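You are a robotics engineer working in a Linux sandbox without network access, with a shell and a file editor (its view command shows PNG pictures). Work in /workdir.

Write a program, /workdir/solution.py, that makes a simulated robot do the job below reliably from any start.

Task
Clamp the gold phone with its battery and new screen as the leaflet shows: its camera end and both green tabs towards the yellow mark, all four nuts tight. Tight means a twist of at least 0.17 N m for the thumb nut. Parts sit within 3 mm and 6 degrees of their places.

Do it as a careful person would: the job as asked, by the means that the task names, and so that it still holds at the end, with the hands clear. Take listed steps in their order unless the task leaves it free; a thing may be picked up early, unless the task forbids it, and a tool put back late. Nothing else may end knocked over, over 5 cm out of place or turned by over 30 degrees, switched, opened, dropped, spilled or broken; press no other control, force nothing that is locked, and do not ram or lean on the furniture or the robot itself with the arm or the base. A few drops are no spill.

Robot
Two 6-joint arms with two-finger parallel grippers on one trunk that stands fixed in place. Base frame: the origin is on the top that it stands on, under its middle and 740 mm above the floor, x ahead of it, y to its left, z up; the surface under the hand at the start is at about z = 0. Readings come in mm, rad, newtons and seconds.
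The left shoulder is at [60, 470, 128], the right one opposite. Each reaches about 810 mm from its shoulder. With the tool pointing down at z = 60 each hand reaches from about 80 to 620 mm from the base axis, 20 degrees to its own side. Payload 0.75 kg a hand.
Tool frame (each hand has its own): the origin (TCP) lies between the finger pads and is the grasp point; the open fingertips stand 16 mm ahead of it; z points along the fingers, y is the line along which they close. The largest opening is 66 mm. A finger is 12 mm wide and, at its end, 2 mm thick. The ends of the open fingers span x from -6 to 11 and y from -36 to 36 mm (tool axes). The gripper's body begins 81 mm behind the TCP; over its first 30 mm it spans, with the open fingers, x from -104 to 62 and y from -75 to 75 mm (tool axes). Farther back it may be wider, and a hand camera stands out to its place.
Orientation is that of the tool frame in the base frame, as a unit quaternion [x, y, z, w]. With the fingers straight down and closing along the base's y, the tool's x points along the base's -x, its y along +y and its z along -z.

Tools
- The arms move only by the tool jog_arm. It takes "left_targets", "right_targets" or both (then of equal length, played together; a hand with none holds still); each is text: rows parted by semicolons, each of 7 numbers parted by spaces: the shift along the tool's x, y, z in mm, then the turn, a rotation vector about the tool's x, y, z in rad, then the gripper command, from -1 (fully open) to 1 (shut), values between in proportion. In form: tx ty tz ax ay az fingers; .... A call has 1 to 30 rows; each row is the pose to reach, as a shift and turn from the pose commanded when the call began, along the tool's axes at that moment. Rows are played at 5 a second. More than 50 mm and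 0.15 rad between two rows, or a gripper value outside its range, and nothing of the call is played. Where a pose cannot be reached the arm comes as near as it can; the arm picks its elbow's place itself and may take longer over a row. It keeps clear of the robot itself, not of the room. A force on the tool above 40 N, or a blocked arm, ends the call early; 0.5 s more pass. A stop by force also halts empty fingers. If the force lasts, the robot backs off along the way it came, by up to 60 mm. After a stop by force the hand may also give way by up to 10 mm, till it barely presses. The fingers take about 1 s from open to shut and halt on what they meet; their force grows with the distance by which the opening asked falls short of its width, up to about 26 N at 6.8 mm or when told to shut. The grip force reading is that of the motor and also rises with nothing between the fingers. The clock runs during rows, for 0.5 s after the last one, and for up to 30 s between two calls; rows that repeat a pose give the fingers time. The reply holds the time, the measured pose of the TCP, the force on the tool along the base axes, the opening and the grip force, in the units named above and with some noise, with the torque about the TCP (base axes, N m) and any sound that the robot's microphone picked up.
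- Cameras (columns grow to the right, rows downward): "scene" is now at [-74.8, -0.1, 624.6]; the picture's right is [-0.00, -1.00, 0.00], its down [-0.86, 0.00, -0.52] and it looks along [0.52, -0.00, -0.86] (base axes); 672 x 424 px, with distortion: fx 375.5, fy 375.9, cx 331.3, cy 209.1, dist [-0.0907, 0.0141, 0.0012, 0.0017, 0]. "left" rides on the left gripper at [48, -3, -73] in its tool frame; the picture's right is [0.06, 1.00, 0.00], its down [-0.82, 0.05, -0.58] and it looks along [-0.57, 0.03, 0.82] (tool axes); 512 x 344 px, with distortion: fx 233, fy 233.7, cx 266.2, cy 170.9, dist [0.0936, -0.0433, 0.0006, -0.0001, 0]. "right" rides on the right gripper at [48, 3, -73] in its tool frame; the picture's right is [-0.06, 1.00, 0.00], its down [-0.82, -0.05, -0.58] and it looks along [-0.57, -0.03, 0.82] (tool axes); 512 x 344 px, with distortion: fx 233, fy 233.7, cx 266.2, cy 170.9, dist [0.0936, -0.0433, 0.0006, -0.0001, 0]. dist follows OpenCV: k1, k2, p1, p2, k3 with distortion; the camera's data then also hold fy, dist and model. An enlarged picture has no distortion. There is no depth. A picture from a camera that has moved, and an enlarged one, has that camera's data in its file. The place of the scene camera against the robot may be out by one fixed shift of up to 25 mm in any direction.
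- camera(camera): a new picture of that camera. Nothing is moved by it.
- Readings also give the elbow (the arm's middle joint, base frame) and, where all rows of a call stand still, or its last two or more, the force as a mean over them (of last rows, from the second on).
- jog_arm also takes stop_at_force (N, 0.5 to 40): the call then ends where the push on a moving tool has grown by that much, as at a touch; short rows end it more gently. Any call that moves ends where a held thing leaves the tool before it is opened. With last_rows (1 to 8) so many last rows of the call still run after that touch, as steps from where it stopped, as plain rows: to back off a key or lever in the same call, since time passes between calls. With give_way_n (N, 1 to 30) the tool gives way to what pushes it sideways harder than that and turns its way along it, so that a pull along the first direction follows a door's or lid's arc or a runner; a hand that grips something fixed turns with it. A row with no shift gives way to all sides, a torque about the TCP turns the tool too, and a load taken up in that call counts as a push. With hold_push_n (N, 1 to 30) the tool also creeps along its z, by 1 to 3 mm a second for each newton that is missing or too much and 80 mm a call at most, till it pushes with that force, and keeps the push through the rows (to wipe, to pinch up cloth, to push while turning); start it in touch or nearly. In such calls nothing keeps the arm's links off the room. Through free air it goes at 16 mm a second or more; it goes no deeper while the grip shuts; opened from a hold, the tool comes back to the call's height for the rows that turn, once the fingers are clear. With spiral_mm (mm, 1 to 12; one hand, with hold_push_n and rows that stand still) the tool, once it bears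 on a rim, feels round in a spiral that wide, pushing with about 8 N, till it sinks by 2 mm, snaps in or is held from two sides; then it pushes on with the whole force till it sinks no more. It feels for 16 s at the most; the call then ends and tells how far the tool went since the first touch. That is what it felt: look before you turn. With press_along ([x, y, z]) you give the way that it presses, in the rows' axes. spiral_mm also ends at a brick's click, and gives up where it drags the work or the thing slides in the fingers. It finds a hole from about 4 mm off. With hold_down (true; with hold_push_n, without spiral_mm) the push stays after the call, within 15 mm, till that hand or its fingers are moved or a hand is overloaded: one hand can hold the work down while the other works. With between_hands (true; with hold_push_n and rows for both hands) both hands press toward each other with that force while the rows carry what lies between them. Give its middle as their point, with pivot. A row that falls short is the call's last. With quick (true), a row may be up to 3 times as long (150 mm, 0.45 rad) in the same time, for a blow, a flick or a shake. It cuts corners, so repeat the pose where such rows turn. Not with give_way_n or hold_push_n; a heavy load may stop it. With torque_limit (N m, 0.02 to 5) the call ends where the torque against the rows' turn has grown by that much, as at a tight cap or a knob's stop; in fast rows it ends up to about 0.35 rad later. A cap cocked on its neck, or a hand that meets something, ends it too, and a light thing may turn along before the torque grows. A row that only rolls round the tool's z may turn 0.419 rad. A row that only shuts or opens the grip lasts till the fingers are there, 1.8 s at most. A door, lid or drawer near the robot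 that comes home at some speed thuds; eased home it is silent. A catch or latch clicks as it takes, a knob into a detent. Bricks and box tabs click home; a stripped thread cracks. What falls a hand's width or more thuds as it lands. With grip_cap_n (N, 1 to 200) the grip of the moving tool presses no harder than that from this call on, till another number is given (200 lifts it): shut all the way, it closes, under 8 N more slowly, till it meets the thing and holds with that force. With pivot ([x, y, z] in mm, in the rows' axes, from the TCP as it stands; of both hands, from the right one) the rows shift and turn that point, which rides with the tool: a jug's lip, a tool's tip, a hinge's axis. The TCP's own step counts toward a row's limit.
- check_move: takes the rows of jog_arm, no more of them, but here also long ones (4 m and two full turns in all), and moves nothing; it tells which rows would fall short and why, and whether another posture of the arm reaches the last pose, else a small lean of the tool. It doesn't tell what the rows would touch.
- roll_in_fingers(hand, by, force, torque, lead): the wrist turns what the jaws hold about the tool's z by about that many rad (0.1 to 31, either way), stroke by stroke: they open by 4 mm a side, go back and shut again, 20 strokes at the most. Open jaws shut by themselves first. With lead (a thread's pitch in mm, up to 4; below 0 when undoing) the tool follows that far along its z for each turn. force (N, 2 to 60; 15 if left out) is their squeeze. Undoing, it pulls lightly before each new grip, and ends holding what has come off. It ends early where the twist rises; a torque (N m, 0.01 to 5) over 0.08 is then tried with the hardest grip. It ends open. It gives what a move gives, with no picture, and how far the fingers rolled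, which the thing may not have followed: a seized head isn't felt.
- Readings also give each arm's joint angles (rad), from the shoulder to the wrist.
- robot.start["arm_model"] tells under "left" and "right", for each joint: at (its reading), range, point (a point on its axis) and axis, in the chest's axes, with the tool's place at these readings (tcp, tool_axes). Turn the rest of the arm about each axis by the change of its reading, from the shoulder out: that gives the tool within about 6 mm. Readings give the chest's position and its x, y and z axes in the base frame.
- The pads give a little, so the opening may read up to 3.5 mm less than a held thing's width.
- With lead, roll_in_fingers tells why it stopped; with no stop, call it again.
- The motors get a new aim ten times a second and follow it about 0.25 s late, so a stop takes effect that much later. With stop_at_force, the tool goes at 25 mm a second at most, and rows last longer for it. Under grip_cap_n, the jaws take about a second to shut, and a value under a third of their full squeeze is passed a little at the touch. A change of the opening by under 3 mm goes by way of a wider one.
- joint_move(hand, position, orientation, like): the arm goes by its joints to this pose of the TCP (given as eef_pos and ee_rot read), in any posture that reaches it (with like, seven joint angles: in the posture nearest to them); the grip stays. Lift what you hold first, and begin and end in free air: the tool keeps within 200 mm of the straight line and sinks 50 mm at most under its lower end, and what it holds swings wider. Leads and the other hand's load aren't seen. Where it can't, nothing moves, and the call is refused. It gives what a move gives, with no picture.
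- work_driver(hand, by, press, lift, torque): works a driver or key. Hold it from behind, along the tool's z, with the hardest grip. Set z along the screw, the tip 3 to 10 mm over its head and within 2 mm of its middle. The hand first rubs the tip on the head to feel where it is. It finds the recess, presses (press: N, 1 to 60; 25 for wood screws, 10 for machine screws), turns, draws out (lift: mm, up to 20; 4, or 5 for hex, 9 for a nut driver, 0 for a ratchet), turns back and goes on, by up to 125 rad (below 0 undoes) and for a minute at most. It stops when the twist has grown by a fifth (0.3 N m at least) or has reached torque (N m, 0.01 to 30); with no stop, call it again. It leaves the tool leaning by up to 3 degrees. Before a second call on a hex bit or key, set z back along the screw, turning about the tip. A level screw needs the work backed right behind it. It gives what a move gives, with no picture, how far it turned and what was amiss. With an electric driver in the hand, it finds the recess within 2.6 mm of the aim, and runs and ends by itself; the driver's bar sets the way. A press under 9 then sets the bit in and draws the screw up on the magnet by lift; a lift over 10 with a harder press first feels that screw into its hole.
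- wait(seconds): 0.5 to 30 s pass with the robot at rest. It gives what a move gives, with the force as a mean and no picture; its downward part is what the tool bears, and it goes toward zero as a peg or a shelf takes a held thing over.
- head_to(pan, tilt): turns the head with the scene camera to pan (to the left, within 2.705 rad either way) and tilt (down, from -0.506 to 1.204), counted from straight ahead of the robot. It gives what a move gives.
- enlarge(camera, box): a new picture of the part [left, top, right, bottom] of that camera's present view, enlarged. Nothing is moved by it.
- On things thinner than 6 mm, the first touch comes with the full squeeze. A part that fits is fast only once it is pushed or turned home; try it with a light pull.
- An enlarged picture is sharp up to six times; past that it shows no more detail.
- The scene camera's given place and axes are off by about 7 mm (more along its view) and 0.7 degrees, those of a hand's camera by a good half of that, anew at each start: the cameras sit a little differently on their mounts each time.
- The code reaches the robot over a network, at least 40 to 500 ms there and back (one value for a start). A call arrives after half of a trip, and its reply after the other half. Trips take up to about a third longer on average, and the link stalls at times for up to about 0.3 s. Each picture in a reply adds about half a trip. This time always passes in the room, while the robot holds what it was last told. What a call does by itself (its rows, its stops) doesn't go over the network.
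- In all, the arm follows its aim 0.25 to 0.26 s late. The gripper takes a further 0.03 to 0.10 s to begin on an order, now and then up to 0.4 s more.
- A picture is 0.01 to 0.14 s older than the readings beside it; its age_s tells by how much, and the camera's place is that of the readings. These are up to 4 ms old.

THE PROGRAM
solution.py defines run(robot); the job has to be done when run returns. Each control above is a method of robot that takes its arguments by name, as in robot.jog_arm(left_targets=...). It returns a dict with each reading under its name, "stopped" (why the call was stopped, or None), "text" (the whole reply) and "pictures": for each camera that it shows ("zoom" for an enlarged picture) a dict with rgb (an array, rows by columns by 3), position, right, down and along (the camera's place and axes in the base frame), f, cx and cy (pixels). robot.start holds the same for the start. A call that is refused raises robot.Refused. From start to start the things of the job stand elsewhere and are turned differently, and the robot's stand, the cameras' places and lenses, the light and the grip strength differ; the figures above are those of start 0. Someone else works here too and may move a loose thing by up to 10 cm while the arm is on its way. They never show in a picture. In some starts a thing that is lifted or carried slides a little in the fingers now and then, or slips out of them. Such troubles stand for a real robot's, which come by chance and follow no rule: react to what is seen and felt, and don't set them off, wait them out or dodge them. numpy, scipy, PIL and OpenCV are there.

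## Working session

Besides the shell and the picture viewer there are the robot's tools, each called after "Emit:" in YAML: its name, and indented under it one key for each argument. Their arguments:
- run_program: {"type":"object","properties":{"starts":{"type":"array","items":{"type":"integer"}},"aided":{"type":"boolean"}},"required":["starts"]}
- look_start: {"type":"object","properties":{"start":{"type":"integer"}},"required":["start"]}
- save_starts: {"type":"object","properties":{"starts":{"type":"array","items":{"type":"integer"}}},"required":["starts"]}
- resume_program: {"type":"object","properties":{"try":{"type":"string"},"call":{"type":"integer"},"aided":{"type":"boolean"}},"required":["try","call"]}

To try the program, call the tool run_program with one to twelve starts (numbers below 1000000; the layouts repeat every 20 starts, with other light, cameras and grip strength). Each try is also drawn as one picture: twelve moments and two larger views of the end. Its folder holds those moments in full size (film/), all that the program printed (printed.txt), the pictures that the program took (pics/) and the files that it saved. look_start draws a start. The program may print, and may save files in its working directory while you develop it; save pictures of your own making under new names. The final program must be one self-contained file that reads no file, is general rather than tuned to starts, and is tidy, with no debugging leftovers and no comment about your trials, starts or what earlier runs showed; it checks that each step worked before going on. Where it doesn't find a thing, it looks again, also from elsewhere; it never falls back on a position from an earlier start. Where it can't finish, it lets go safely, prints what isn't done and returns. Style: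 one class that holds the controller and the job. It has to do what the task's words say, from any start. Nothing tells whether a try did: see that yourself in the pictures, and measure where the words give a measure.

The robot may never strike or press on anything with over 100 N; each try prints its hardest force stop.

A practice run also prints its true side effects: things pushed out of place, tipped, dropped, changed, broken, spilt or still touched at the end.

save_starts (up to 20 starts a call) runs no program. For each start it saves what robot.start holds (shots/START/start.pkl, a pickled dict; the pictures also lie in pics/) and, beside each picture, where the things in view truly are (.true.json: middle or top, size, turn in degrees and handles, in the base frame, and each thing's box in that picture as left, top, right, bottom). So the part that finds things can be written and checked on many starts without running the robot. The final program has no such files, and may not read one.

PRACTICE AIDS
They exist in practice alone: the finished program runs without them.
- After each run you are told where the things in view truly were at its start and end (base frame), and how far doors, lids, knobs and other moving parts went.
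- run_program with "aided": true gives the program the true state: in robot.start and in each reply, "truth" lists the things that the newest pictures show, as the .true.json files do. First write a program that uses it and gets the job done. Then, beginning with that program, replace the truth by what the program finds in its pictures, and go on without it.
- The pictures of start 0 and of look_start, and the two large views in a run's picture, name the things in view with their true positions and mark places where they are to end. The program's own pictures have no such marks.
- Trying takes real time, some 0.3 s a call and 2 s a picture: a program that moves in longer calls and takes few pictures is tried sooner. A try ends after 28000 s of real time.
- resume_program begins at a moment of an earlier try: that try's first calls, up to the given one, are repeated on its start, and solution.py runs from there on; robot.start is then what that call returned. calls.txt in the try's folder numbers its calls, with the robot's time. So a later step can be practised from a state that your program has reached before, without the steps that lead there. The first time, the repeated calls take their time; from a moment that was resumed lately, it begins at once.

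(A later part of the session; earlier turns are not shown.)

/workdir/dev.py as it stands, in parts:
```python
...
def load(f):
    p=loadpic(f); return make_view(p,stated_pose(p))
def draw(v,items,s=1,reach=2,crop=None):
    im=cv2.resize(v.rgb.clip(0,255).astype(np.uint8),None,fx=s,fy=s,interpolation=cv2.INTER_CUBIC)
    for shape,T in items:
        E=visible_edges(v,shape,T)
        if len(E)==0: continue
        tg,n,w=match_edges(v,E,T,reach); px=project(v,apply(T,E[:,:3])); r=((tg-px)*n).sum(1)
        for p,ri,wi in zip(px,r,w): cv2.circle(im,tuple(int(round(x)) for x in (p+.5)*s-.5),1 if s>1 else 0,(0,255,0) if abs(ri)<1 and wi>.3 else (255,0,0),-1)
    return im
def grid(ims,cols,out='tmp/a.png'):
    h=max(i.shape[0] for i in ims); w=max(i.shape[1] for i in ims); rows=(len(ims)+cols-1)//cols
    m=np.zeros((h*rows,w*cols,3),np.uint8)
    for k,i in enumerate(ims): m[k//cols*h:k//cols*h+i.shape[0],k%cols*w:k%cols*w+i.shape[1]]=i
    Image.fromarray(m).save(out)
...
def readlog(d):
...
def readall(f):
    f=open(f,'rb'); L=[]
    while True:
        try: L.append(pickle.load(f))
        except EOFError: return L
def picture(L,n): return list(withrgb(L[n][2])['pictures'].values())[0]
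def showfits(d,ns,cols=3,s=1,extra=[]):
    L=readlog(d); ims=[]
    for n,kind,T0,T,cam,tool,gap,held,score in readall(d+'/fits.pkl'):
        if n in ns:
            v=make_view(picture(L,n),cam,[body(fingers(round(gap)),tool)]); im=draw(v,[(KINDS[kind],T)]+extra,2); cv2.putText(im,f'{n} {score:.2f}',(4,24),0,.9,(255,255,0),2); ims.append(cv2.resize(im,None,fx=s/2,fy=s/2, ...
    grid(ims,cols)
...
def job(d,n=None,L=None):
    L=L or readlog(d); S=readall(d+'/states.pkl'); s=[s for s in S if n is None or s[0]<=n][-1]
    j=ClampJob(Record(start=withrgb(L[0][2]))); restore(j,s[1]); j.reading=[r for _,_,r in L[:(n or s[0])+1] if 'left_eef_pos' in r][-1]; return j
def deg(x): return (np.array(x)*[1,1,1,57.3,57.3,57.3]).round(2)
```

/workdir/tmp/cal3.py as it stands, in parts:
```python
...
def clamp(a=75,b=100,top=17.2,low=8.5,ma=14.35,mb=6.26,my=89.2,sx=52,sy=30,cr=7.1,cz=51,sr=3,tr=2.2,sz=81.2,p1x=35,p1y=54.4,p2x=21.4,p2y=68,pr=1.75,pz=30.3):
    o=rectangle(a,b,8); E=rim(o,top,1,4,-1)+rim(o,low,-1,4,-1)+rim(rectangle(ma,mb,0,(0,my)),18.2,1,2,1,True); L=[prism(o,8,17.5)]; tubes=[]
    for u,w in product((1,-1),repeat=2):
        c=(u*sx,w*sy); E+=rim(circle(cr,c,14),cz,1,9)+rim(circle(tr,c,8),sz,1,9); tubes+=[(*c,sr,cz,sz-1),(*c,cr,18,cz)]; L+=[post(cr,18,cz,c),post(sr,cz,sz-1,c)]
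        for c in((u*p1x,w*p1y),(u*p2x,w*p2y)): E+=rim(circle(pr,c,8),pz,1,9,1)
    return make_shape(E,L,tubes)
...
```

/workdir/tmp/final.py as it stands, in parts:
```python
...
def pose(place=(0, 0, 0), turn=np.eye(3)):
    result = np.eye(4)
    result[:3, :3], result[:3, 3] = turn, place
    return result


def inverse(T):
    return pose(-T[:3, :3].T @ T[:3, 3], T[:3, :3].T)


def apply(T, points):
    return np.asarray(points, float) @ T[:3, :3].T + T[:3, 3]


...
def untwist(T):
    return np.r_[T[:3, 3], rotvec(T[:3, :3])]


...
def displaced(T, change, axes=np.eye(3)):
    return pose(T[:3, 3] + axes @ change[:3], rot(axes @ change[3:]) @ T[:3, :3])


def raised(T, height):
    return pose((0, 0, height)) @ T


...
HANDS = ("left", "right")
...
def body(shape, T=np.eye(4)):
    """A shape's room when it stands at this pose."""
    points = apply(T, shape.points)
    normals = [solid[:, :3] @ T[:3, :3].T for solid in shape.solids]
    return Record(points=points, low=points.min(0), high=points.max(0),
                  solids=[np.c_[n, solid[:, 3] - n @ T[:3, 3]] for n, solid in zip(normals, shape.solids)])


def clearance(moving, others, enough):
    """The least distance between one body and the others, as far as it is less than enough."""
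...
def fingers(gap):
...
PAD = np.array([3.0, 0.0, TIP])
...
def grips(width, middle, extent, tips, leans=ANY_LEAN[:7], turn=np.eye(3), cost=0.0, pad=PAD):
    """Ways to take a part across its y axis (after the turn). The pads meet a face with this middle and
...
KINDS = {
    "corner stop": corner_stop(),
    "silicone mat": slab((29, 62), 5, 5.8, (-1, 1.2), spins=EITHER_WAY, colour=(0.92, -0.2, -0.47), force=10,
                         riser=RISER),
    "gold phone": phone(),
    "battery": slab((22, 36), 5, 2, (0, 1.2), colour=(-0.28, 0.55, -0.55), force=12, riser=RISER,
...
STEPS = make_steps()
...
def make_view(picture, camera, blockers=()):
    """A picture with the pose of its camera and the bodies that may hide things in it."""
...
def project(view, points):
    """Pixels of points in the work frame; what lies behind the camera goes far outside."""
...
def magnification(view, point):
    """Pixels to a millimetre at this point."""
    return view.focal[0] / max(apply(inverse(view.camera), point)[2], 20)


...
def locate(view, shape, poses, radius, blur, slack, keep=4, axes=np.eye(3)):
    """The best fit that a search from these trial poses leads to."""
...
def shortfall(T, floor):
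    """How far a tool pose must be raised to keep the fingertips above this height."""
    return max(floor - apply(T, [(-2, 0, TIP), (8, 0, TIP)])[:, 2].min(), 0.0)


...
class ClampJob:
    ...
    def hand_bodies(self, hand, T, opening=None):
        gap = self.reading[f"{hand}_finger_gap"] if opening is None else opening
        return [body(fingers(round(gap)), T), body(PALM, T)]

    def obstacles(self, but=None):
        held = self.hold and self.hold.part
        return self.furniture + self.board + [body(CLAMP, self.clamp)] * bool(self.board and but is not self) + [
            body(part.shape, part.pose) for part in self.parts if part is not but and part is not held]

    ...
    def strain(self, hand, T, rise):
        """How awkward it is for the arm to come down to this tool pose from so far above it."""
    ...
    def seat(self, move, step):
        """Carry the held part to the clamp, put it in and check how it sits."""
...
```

View /workdir/tmp/a.png

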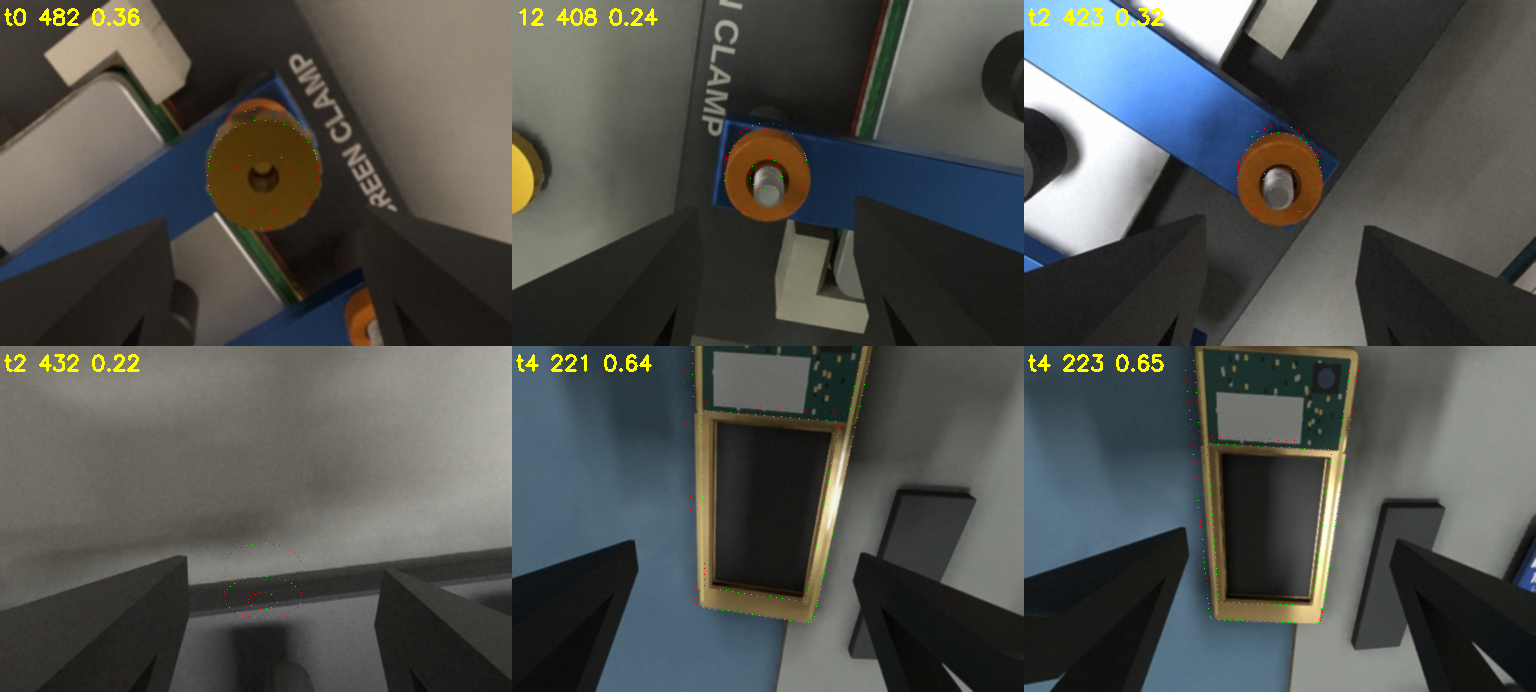

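```bash
cd /workdir && cat >> dev.py <<'E'
def closefits(d,ns,L=None,s=3,half=75):
    L=L or readlog(d); ims=[]
    for n,kind,T0,T,cam,tool,gap,held,score in readall(d+'/fits.pkl'):
        if n in ns:
            v=make_view(picture(L,n),cam,[body(fingers(round(gap)),tool)]); im=draw(v,[(KINDS[kind],T)],s)
            c=(project(v,apply(T,KINDS[kind].middle))*s).astype(int).clip(half*s,np.array(im.shape[1::-1])-half*s); im=im[c[1]-half*s:c[1]+half*s,c[0]-half*s:c[0]+half*s].copy()
            cv2.putText(im,f'{d[-2:]} {n} {score:.2f}',(4,24),0,.7,(255,255,0),2); ims.append(im)
    return ims
E
python3 - <<'E'
from dev import *
grid(closefits('runs/020_start0',(482,))+closefits('runs/020_start12',(408,))+closefits('runs/020_start2',(423,)),3)
import collections
S=collections.defaultdict(list)
for d in glob.glob('runs/020_*'):
    for n,kind,T0,T,cam,tool,gap,held,score in readall(d+'/fits.pkl'):
        S[kind,'held' if held else 'seat' if np.hypot(*T0[:2,3])<80 else 'loose'].append(score)
for k in sorted(S): print(k,len(S[k]),np.percentile(S[k],[0,10,50]))
E
./sum.sh 20 4 221 228; ./sum.sh 20 14 208 217
```

```text
('battery', 'held') 19 [0.84 0.88 0.93]
('battery', 'loose') 6 [0.8  0.84 0.93]
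('battery', 'seat') 7 [0.68 0.71 0.84]
('buffer ring', 'held') 103 [0.45 0.57 0.67]
('buffer ring', 'loose') 33 [0.01 0.22 0.76]
('buffer ring', 'seat') 24 [0.24 0.39 0.7 ]
('corner stop', 'held') 112 [0.68 0.72 0.8 ]
('corner stop', 'loose') 45 [0.06 0.76 0.83]
('corner stop', 'seat') 32 [0.66 0.73 0.8 ]
('cross bar', 'held') 41 [0.72 0.81 0.87]
('cross bar', 'loose') 14 [0.61 0.82 0.87]
('cross bar', 'seat') 12 [0.79 0.81 0.85]
('foam pad', 'held') 18 [0.85 0.87 0.9 ]
('foam pad', 'loose') 6 [0.93 0.93 0.94]
('foam pad', 'seat') 6 [0.9  0.92 0.93]
('gold phone', 'held') 22 [0.58 0.6  0.8 ]
('gold phone', 'loose') 23 [0.62 0.63 0.65]
('gold phone', 'seat') 7 [0.62 0.67 0.8 ]
('new screen', 'held') 18 [0.91 0.92 0.94]
('new screen', 'loose') 6 [0.93 0.94 0.96]
('new screen', 'seat') 6 [0.88 0.89 0.94]
('pressure plate', 'held') 15 [0.57 0.63 0.74]
('pressure plate', 'loose') 6 [0.71 0.73 0.85]
('pressure plate', 'seat') 6 [0.58 0.66 0.76]
('silicone mat', 'held') 24 [0.81 0.85 0.91]
('silicone mat', 'loose') 9 [0.95 0.95 0.96]
('silicone mat', 'seat') 8 [0.83 0.84 0.87]
('thumb nut', 'held') 85 [0.31 0.71 0.81]
('thumb nut', 'loose') 24 [0.7  0.74 0.82]
('thumb nut', 'seat') 248 [0.36 0.7  0.75]
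221 sight gold phone score 0.64 n 129 [6.2 10.2 -2.9 2.3 -10.1 0.4]
221 PLAN 5 gold phone left cost 0.17 at [204. 301. 13.] tilt 10 lean 10 0 seat
223 sight gold phone score 0.65 n 139 [-0.7 0.2 -0.4 -0.3 -0.4 0.1]
225 settle True 1 miss [-0.03 -0.08 -0.47] trim [0. 0. 0.]
226 fingers 0 gap 0.0 force 25.9
227 fingers 66.0 gap 66.0 force 0.0
227 SETBACK in pick the fingers do not meet the gold phone as they should
4 
208 sight gold phone score 0.59 n 126 [-0.1 0. 0.1 -0.1 -0.1 -0.]
208 off [0.56 -1.16 19.56] 20.05 F [3.8, -6.1, 1.4]
209 sway miss [-0.17 -0.14 1.45]
210 sight gold phone score 0.58 n 110 [0. -0.1 -0.3 0.2 -0.4 0.1]
210 off [-0.22 -0.17 0.7] 1.32 F [-3.8, 6.6, -2.3]
210 sink True
211 fingers 64 gap 64.6 force 0.1
213 sight gold phone score 0.7 n 133 [0.1 -0.9 0.1 -0.3 -0.4 0.2]
213 SETBACK in plan no battery is found within reach
217 SURVEY 20
217 SETBACK in plan no battery is found within reach
14 
```

View /workdir/tmp/a.png

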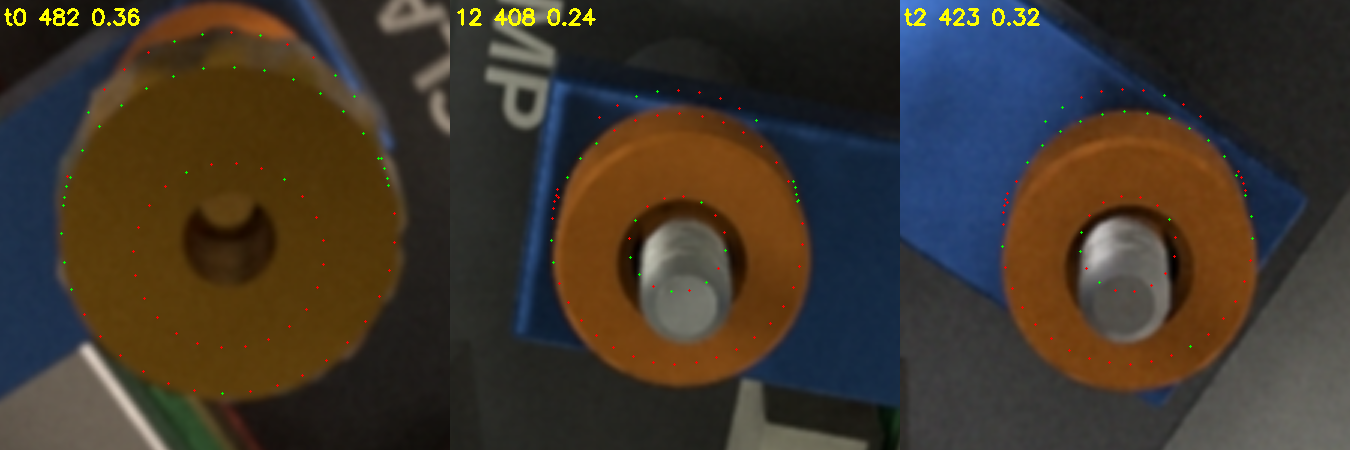

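```bash
cd /workdir && python3 - <<'E'
from dev import *
ims=[]
for s in (12,2,8):
    d=f'runs/020_start{s}'; L=readlog(d); F=readall(d+'/fits.pkl')
    ns=[f[0] for f in F if f[1]=='buffer ring' and not f[7] and f[8]>0.23][:8]
    ims+=closefits(d,ns,L,2,45)
    print(s,[(t['centre'],t.get('tilt')) for t in L[0][2]['truth'] if 'ring' in t['name']])
    last=[r for _,_,r in L[:ns[-1]+1] if 'truth' in r][-1]; print([(t['centre'],t.get('tilt')) for t in last['truth'] if 'ring' in t['name']])
grid(ims,8)
import collections; C=collections.Counter()
for f in glob.glob('shots/*/pics/*scene*.true.json'):
    T=json.load(open(f)); T=T if isinstance(T,list) else T.get('things',T)
    for t in T: C[t['name'],round(t.get('tilt',0)/30)*30]+=1
print(sorted(C.items()))
E
```

```text
12 [([462.0, -81.0, 13.0], 0), ([576.0, -238.0, 5.0], 0), ([240.0, -389.0, 5.0], 0), ([301.0, -327.0, 13.0], 0)]
[([424.0, 21.0, 68.0], 0), ([319.0, 80.0, 68.0], 0), ([424.0, 81.0, 68.0], 0), ([320.0, 21.0, 68.0], 0)]
2 [([166.0, 19.0, 8.0], 90), ([425.0, 17.0, 13.0], 0), ([422.0, -177.0, 13.0], 0), ([225.0, -323.0, 13.0], 0)]
[([166.0, 19.0, 8.0], 90), ([375.0, 31.0, 68.0], 0), ([375.0, -29.0, 68.0], 0), ([270.0, -29.0, 68.0], 0)]
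8 [([319.0, -269.0, 13.0], 0), ([194.0, 90.0, 5.0], 0), ([221.0, -116.0, 9.0], 43), ([375.0, -197.0, 13.0], 0)]
[([425.0, 31.0, 68.0], 0), ([424.0, -30.0, 68.0], 0), ([320.0, 30.0, 68.0], 0), ([320.0, -28.0, 68.0], 0)]
[(('blue battery', 0), 20), (('buffer ring', 0), 72), (('buffer ring', 30), 6), (('buffer ring', 90), 1), (('corner stop', 0), 76), (('corner stop', 90), 2), (('cross bar', 0), 40), (('foam pad', 0), 20), (('gold phone body', 0), 20), (('new screen', 0), 20), (('pressure plate', 0), 20), (('silicone mat', 0), 20), (('thumb nut', 0), 2), (('thumb nut', 90), 1)]
```

View /workdir/tmp/a.png

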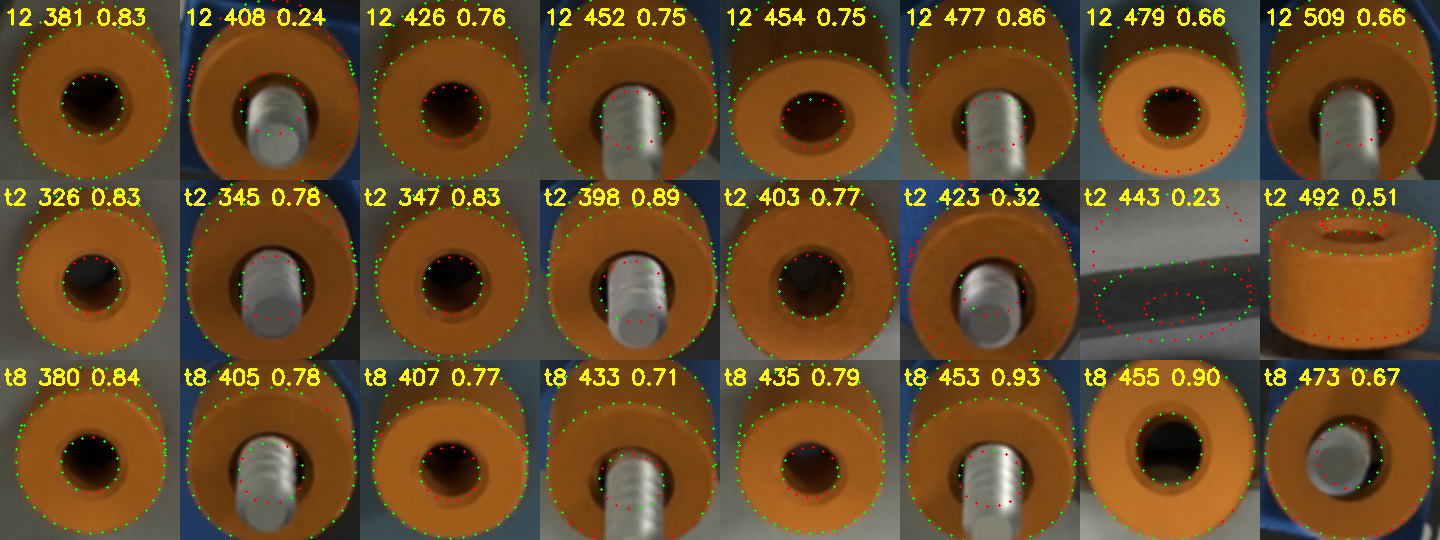

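```bash
cd /workdir && python3 - <<'E'
from dev import *
d='runs/020_start14'; j=job(d,213); st=STEPS[6]; sh=KINDS['battery']; print(deg(untwist(j.clamp)),[ (p.kind,p.pose[:3,3]) for p in j.parts if p.step or p.kind=='battery'])
ob=j.obstacles()
for h in HANDS:
  for g in sh.grips[:20]:
    T=j.clamp@st.seat@g.pose; T=raised(T,shortfall(T,st.floor)); s=j.strain(h,T,10)
    if s<1: print(h,round(s,2),apply(T,PAD),[[round(clearance(p,[o],9),1) for o in ob if clearance(p,[o],9)<3] for z in (0,4) for p in j.hand_bodies(h,raised(T,z),50)])
d='runs/020_start4'; L=readlog(d); ims=[]
for n,kind,T0,T,cam,tool,gap,held,score in readall(d+'/fits.pkl'):
    if n in (221,223):
        v=make_view(picture(L,n),cam,[body(fingers(round(gap)),tool)]); j=job(d,n,L); sh=KINDS[kind]
        print([t for t in L[n][2]['truth'] if 'phone' in t['name']])
        for dz in (8,4,0,-4,-8,-12):
            way=apply(T0,sh.middle)-cam[:3,3]; P=pose(way/way[2]*dz)@T0; sc=magnification(v,P[:3,3]); t=time.time()
            f=locate(v,sh,[displaced(P,np.r_[0,0,0,0,0,a]) for a in np.linspace(-.15,.15,7)],16*sc,max(2,sc),(8,8,5,.08,.08,.1))
            print(n,dz,round(f.score,2),apply(inverse(j.origin)@f.pose,sh.middle),deg(untwist(f.pose))[3:],round(time.time()-t,2))
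            if dz in(0,-8) and n==223: ims.append(draw(v,[(sh,f.pose)],2)[:,300:800])
grid(ims,2)
E
```

```text
[ 0.36 -0.46  0.55 -0.05 -0.02  0.06] [('gold phone', array([ 0.35, -0.44, 25.55])), ('battery', array([ -0.67, 204.59,  16.37])), ('corner stop', array([ 28.22, -61.12,  20.61])), ('corner stop', array([28.09, 60.28, 20.51])), ('corner stop', array([-27.38, -61.17,  20.59])), ('corner stop', array([-27.51,  60.23,  20.49])), ('silicone mat', array([ 0.36, -0.44, 20.55]))]
left 0.42 [  0.37 -14.94  33.6 ] [[np.float64(2.8), np.float64(0.0)], [], [], []]
left 0.42 [  0.37 -14.94  33.6 ] [[np.float64(2.8), np.float64(0.0)], [], [], []]
left 0.27 [ 0.36 -9.94 33.6 ] [[np.float64(2.8), np.float64(0.0)], [], [], []]
left 0.27 [ 0.36 -9.94 33.6 ] [[np.float64(2.8), np.float64(0.0)], [], [], []]
left 0.31 [  0.37 -15.48  34.9 ] [[np.float64(1.5), np.float64(0.0)], [], [], []]
left 0.31 [  0.37 -15.16  34.9 ] [[np.float64(1.3), np.float64(0.0)], [], [], []]
left 0.25 [  0.36 -10.65  34.9 ] [[np.float64(2.1), np.float64(-0.0)], [], [], []]
left 0.25 [  0.36 -10.34  34.9 ] [[np.float64(2.1), np.float64(-0.0)], [], [], []]
left 0.98 [  0.37 -15.68  36.1 ] [[np.float64(-2.5), np.float64(0.0)], [], [np.float64(-1.2)], []]
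left 0.98 [  0.37 -15.08  36.1 ] [[np.float64(-2.4), np.float64(0.0)], [], [np.float64(-1.1)], []]
left 0.96 [  0.37 -11.36  36.1 ] [[np.float64(-1.7), np.float64(-0.1)], [], [np.float64(-0.4)], []]
left 0.96 [  0.36 -10.75  36.1 ] [[np.float64(-1.6), np.float64(-0.1)], [], [np.float64(-0.3)], []]
right 0.95 [  0.37 -13.52  36.1 ] [[np.float64(2.9), np.float64(-0.1)], [], [], []]
right 0.95 [  0.37 -14.12  36.1 ] [[np.float64(-0.1)], [], [], []]
right 0.98 [ 0.36 -9.19 36.1 ] [[np.float64(1.6), np.float64(0.0)], [], [], []]
right 0.98 [ 0.36 -9.79 36.1 ] [[np.float64(1.7), np.float64(0.0)], [], [], []]
right 0.25 [  0.37 -14.23  34.89] [[np.float64(1.9), np.float64(-0.0)], [], [], []]
right 0.25 [  0.37 -14.54  34.89] [[np.float64(1.9), np.float64(-0.0)], [], [], []]
right 0.31 [ 0.36 -9.4  34.89] [[np.float64(1.7), np.float64(0.0)], [], [], []]
right 0.31 [ 0.36 -9.71 34.89] [[np.float64(1.7), np.float64(0.0)], [], [], []]
right 0.01 [  0.37 -14.94  33.6 ] [[np.float64(2.8), np.float64(0.0)], [], [], []]
right 0.01 [  0.37 -14.94  33.6 ] [[np.float64(2.8), np.float64(0.0)], [], [], []]
right 0.22 [ 0.36 -9.94 33.6 ] [[np.float64(2.8), np.float64(0.0)], [], [], []]
right 0.22 [ 0.36 -9.94 33.6 ] [[np.float64(2.8), np.float64(0.0)], [], [], []]
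[{'name': 'gold phone body', 'centre': [209.0, 297.0, 9.0], 'size': [124.0, 58.0, 8.0], 'yaw': -90.0, 'tilt': 10, 'foot_top_z': [0.0, 18.0]}]
221 8 0.46 [201.81 303.13  23.4 ] [-0.47 -0.73  0.07] 0.17
221 4 0.35 [204.2  307.72  23.63] [-0.48 -0.71  0.2 ] 0.23
221 0 0.61 [206.04 300.83  16.63] [ 1.59 -8.61 -0.15] 0.2
221 -4 0.71 [205.35 299.5    9.69] [-0.57 -8.4   0.03] 0.18
221 -8 0.71 [205.34 299.51   9.7 ] [-0.55 -8.67  0.03] 0.16
221 -12 0.76 [205.34 296.09   9.32] [ 0.74 -8.74  0.07] 0.16
[{'name': 'gold phone body', 'centre': [209.0, 297.0, 9.0], 'size': [124.0, 58.0, 8.0], 'yaw': -90.0, 'tilt': 10, 'foot_top_z': [0.0, 18.0]}]
223 8 0.57 [200.48 304.49  22.64] [  3.99 -10.16   1.28] 0.16
223 4 0.57 [200.7  304.2   21.97] [  3.66 -10.07   1.17] 0.17
223 0 0.65 [202.61 301.23  16.54] [ 1.72 -9.96  0.7 ] 0.17
223 -4 0.86 [205.09 296.74   9.09] [-0.52 -9.32  0.07] 0.17
223 -8 0.64 [205.62 296.83   7.7 ] [  1.56 -10.86   0.63] 0.17
223 -12 0.64 [206.34 296.81   6.14] [  3.22 -12.51   1.23] 0.18
```

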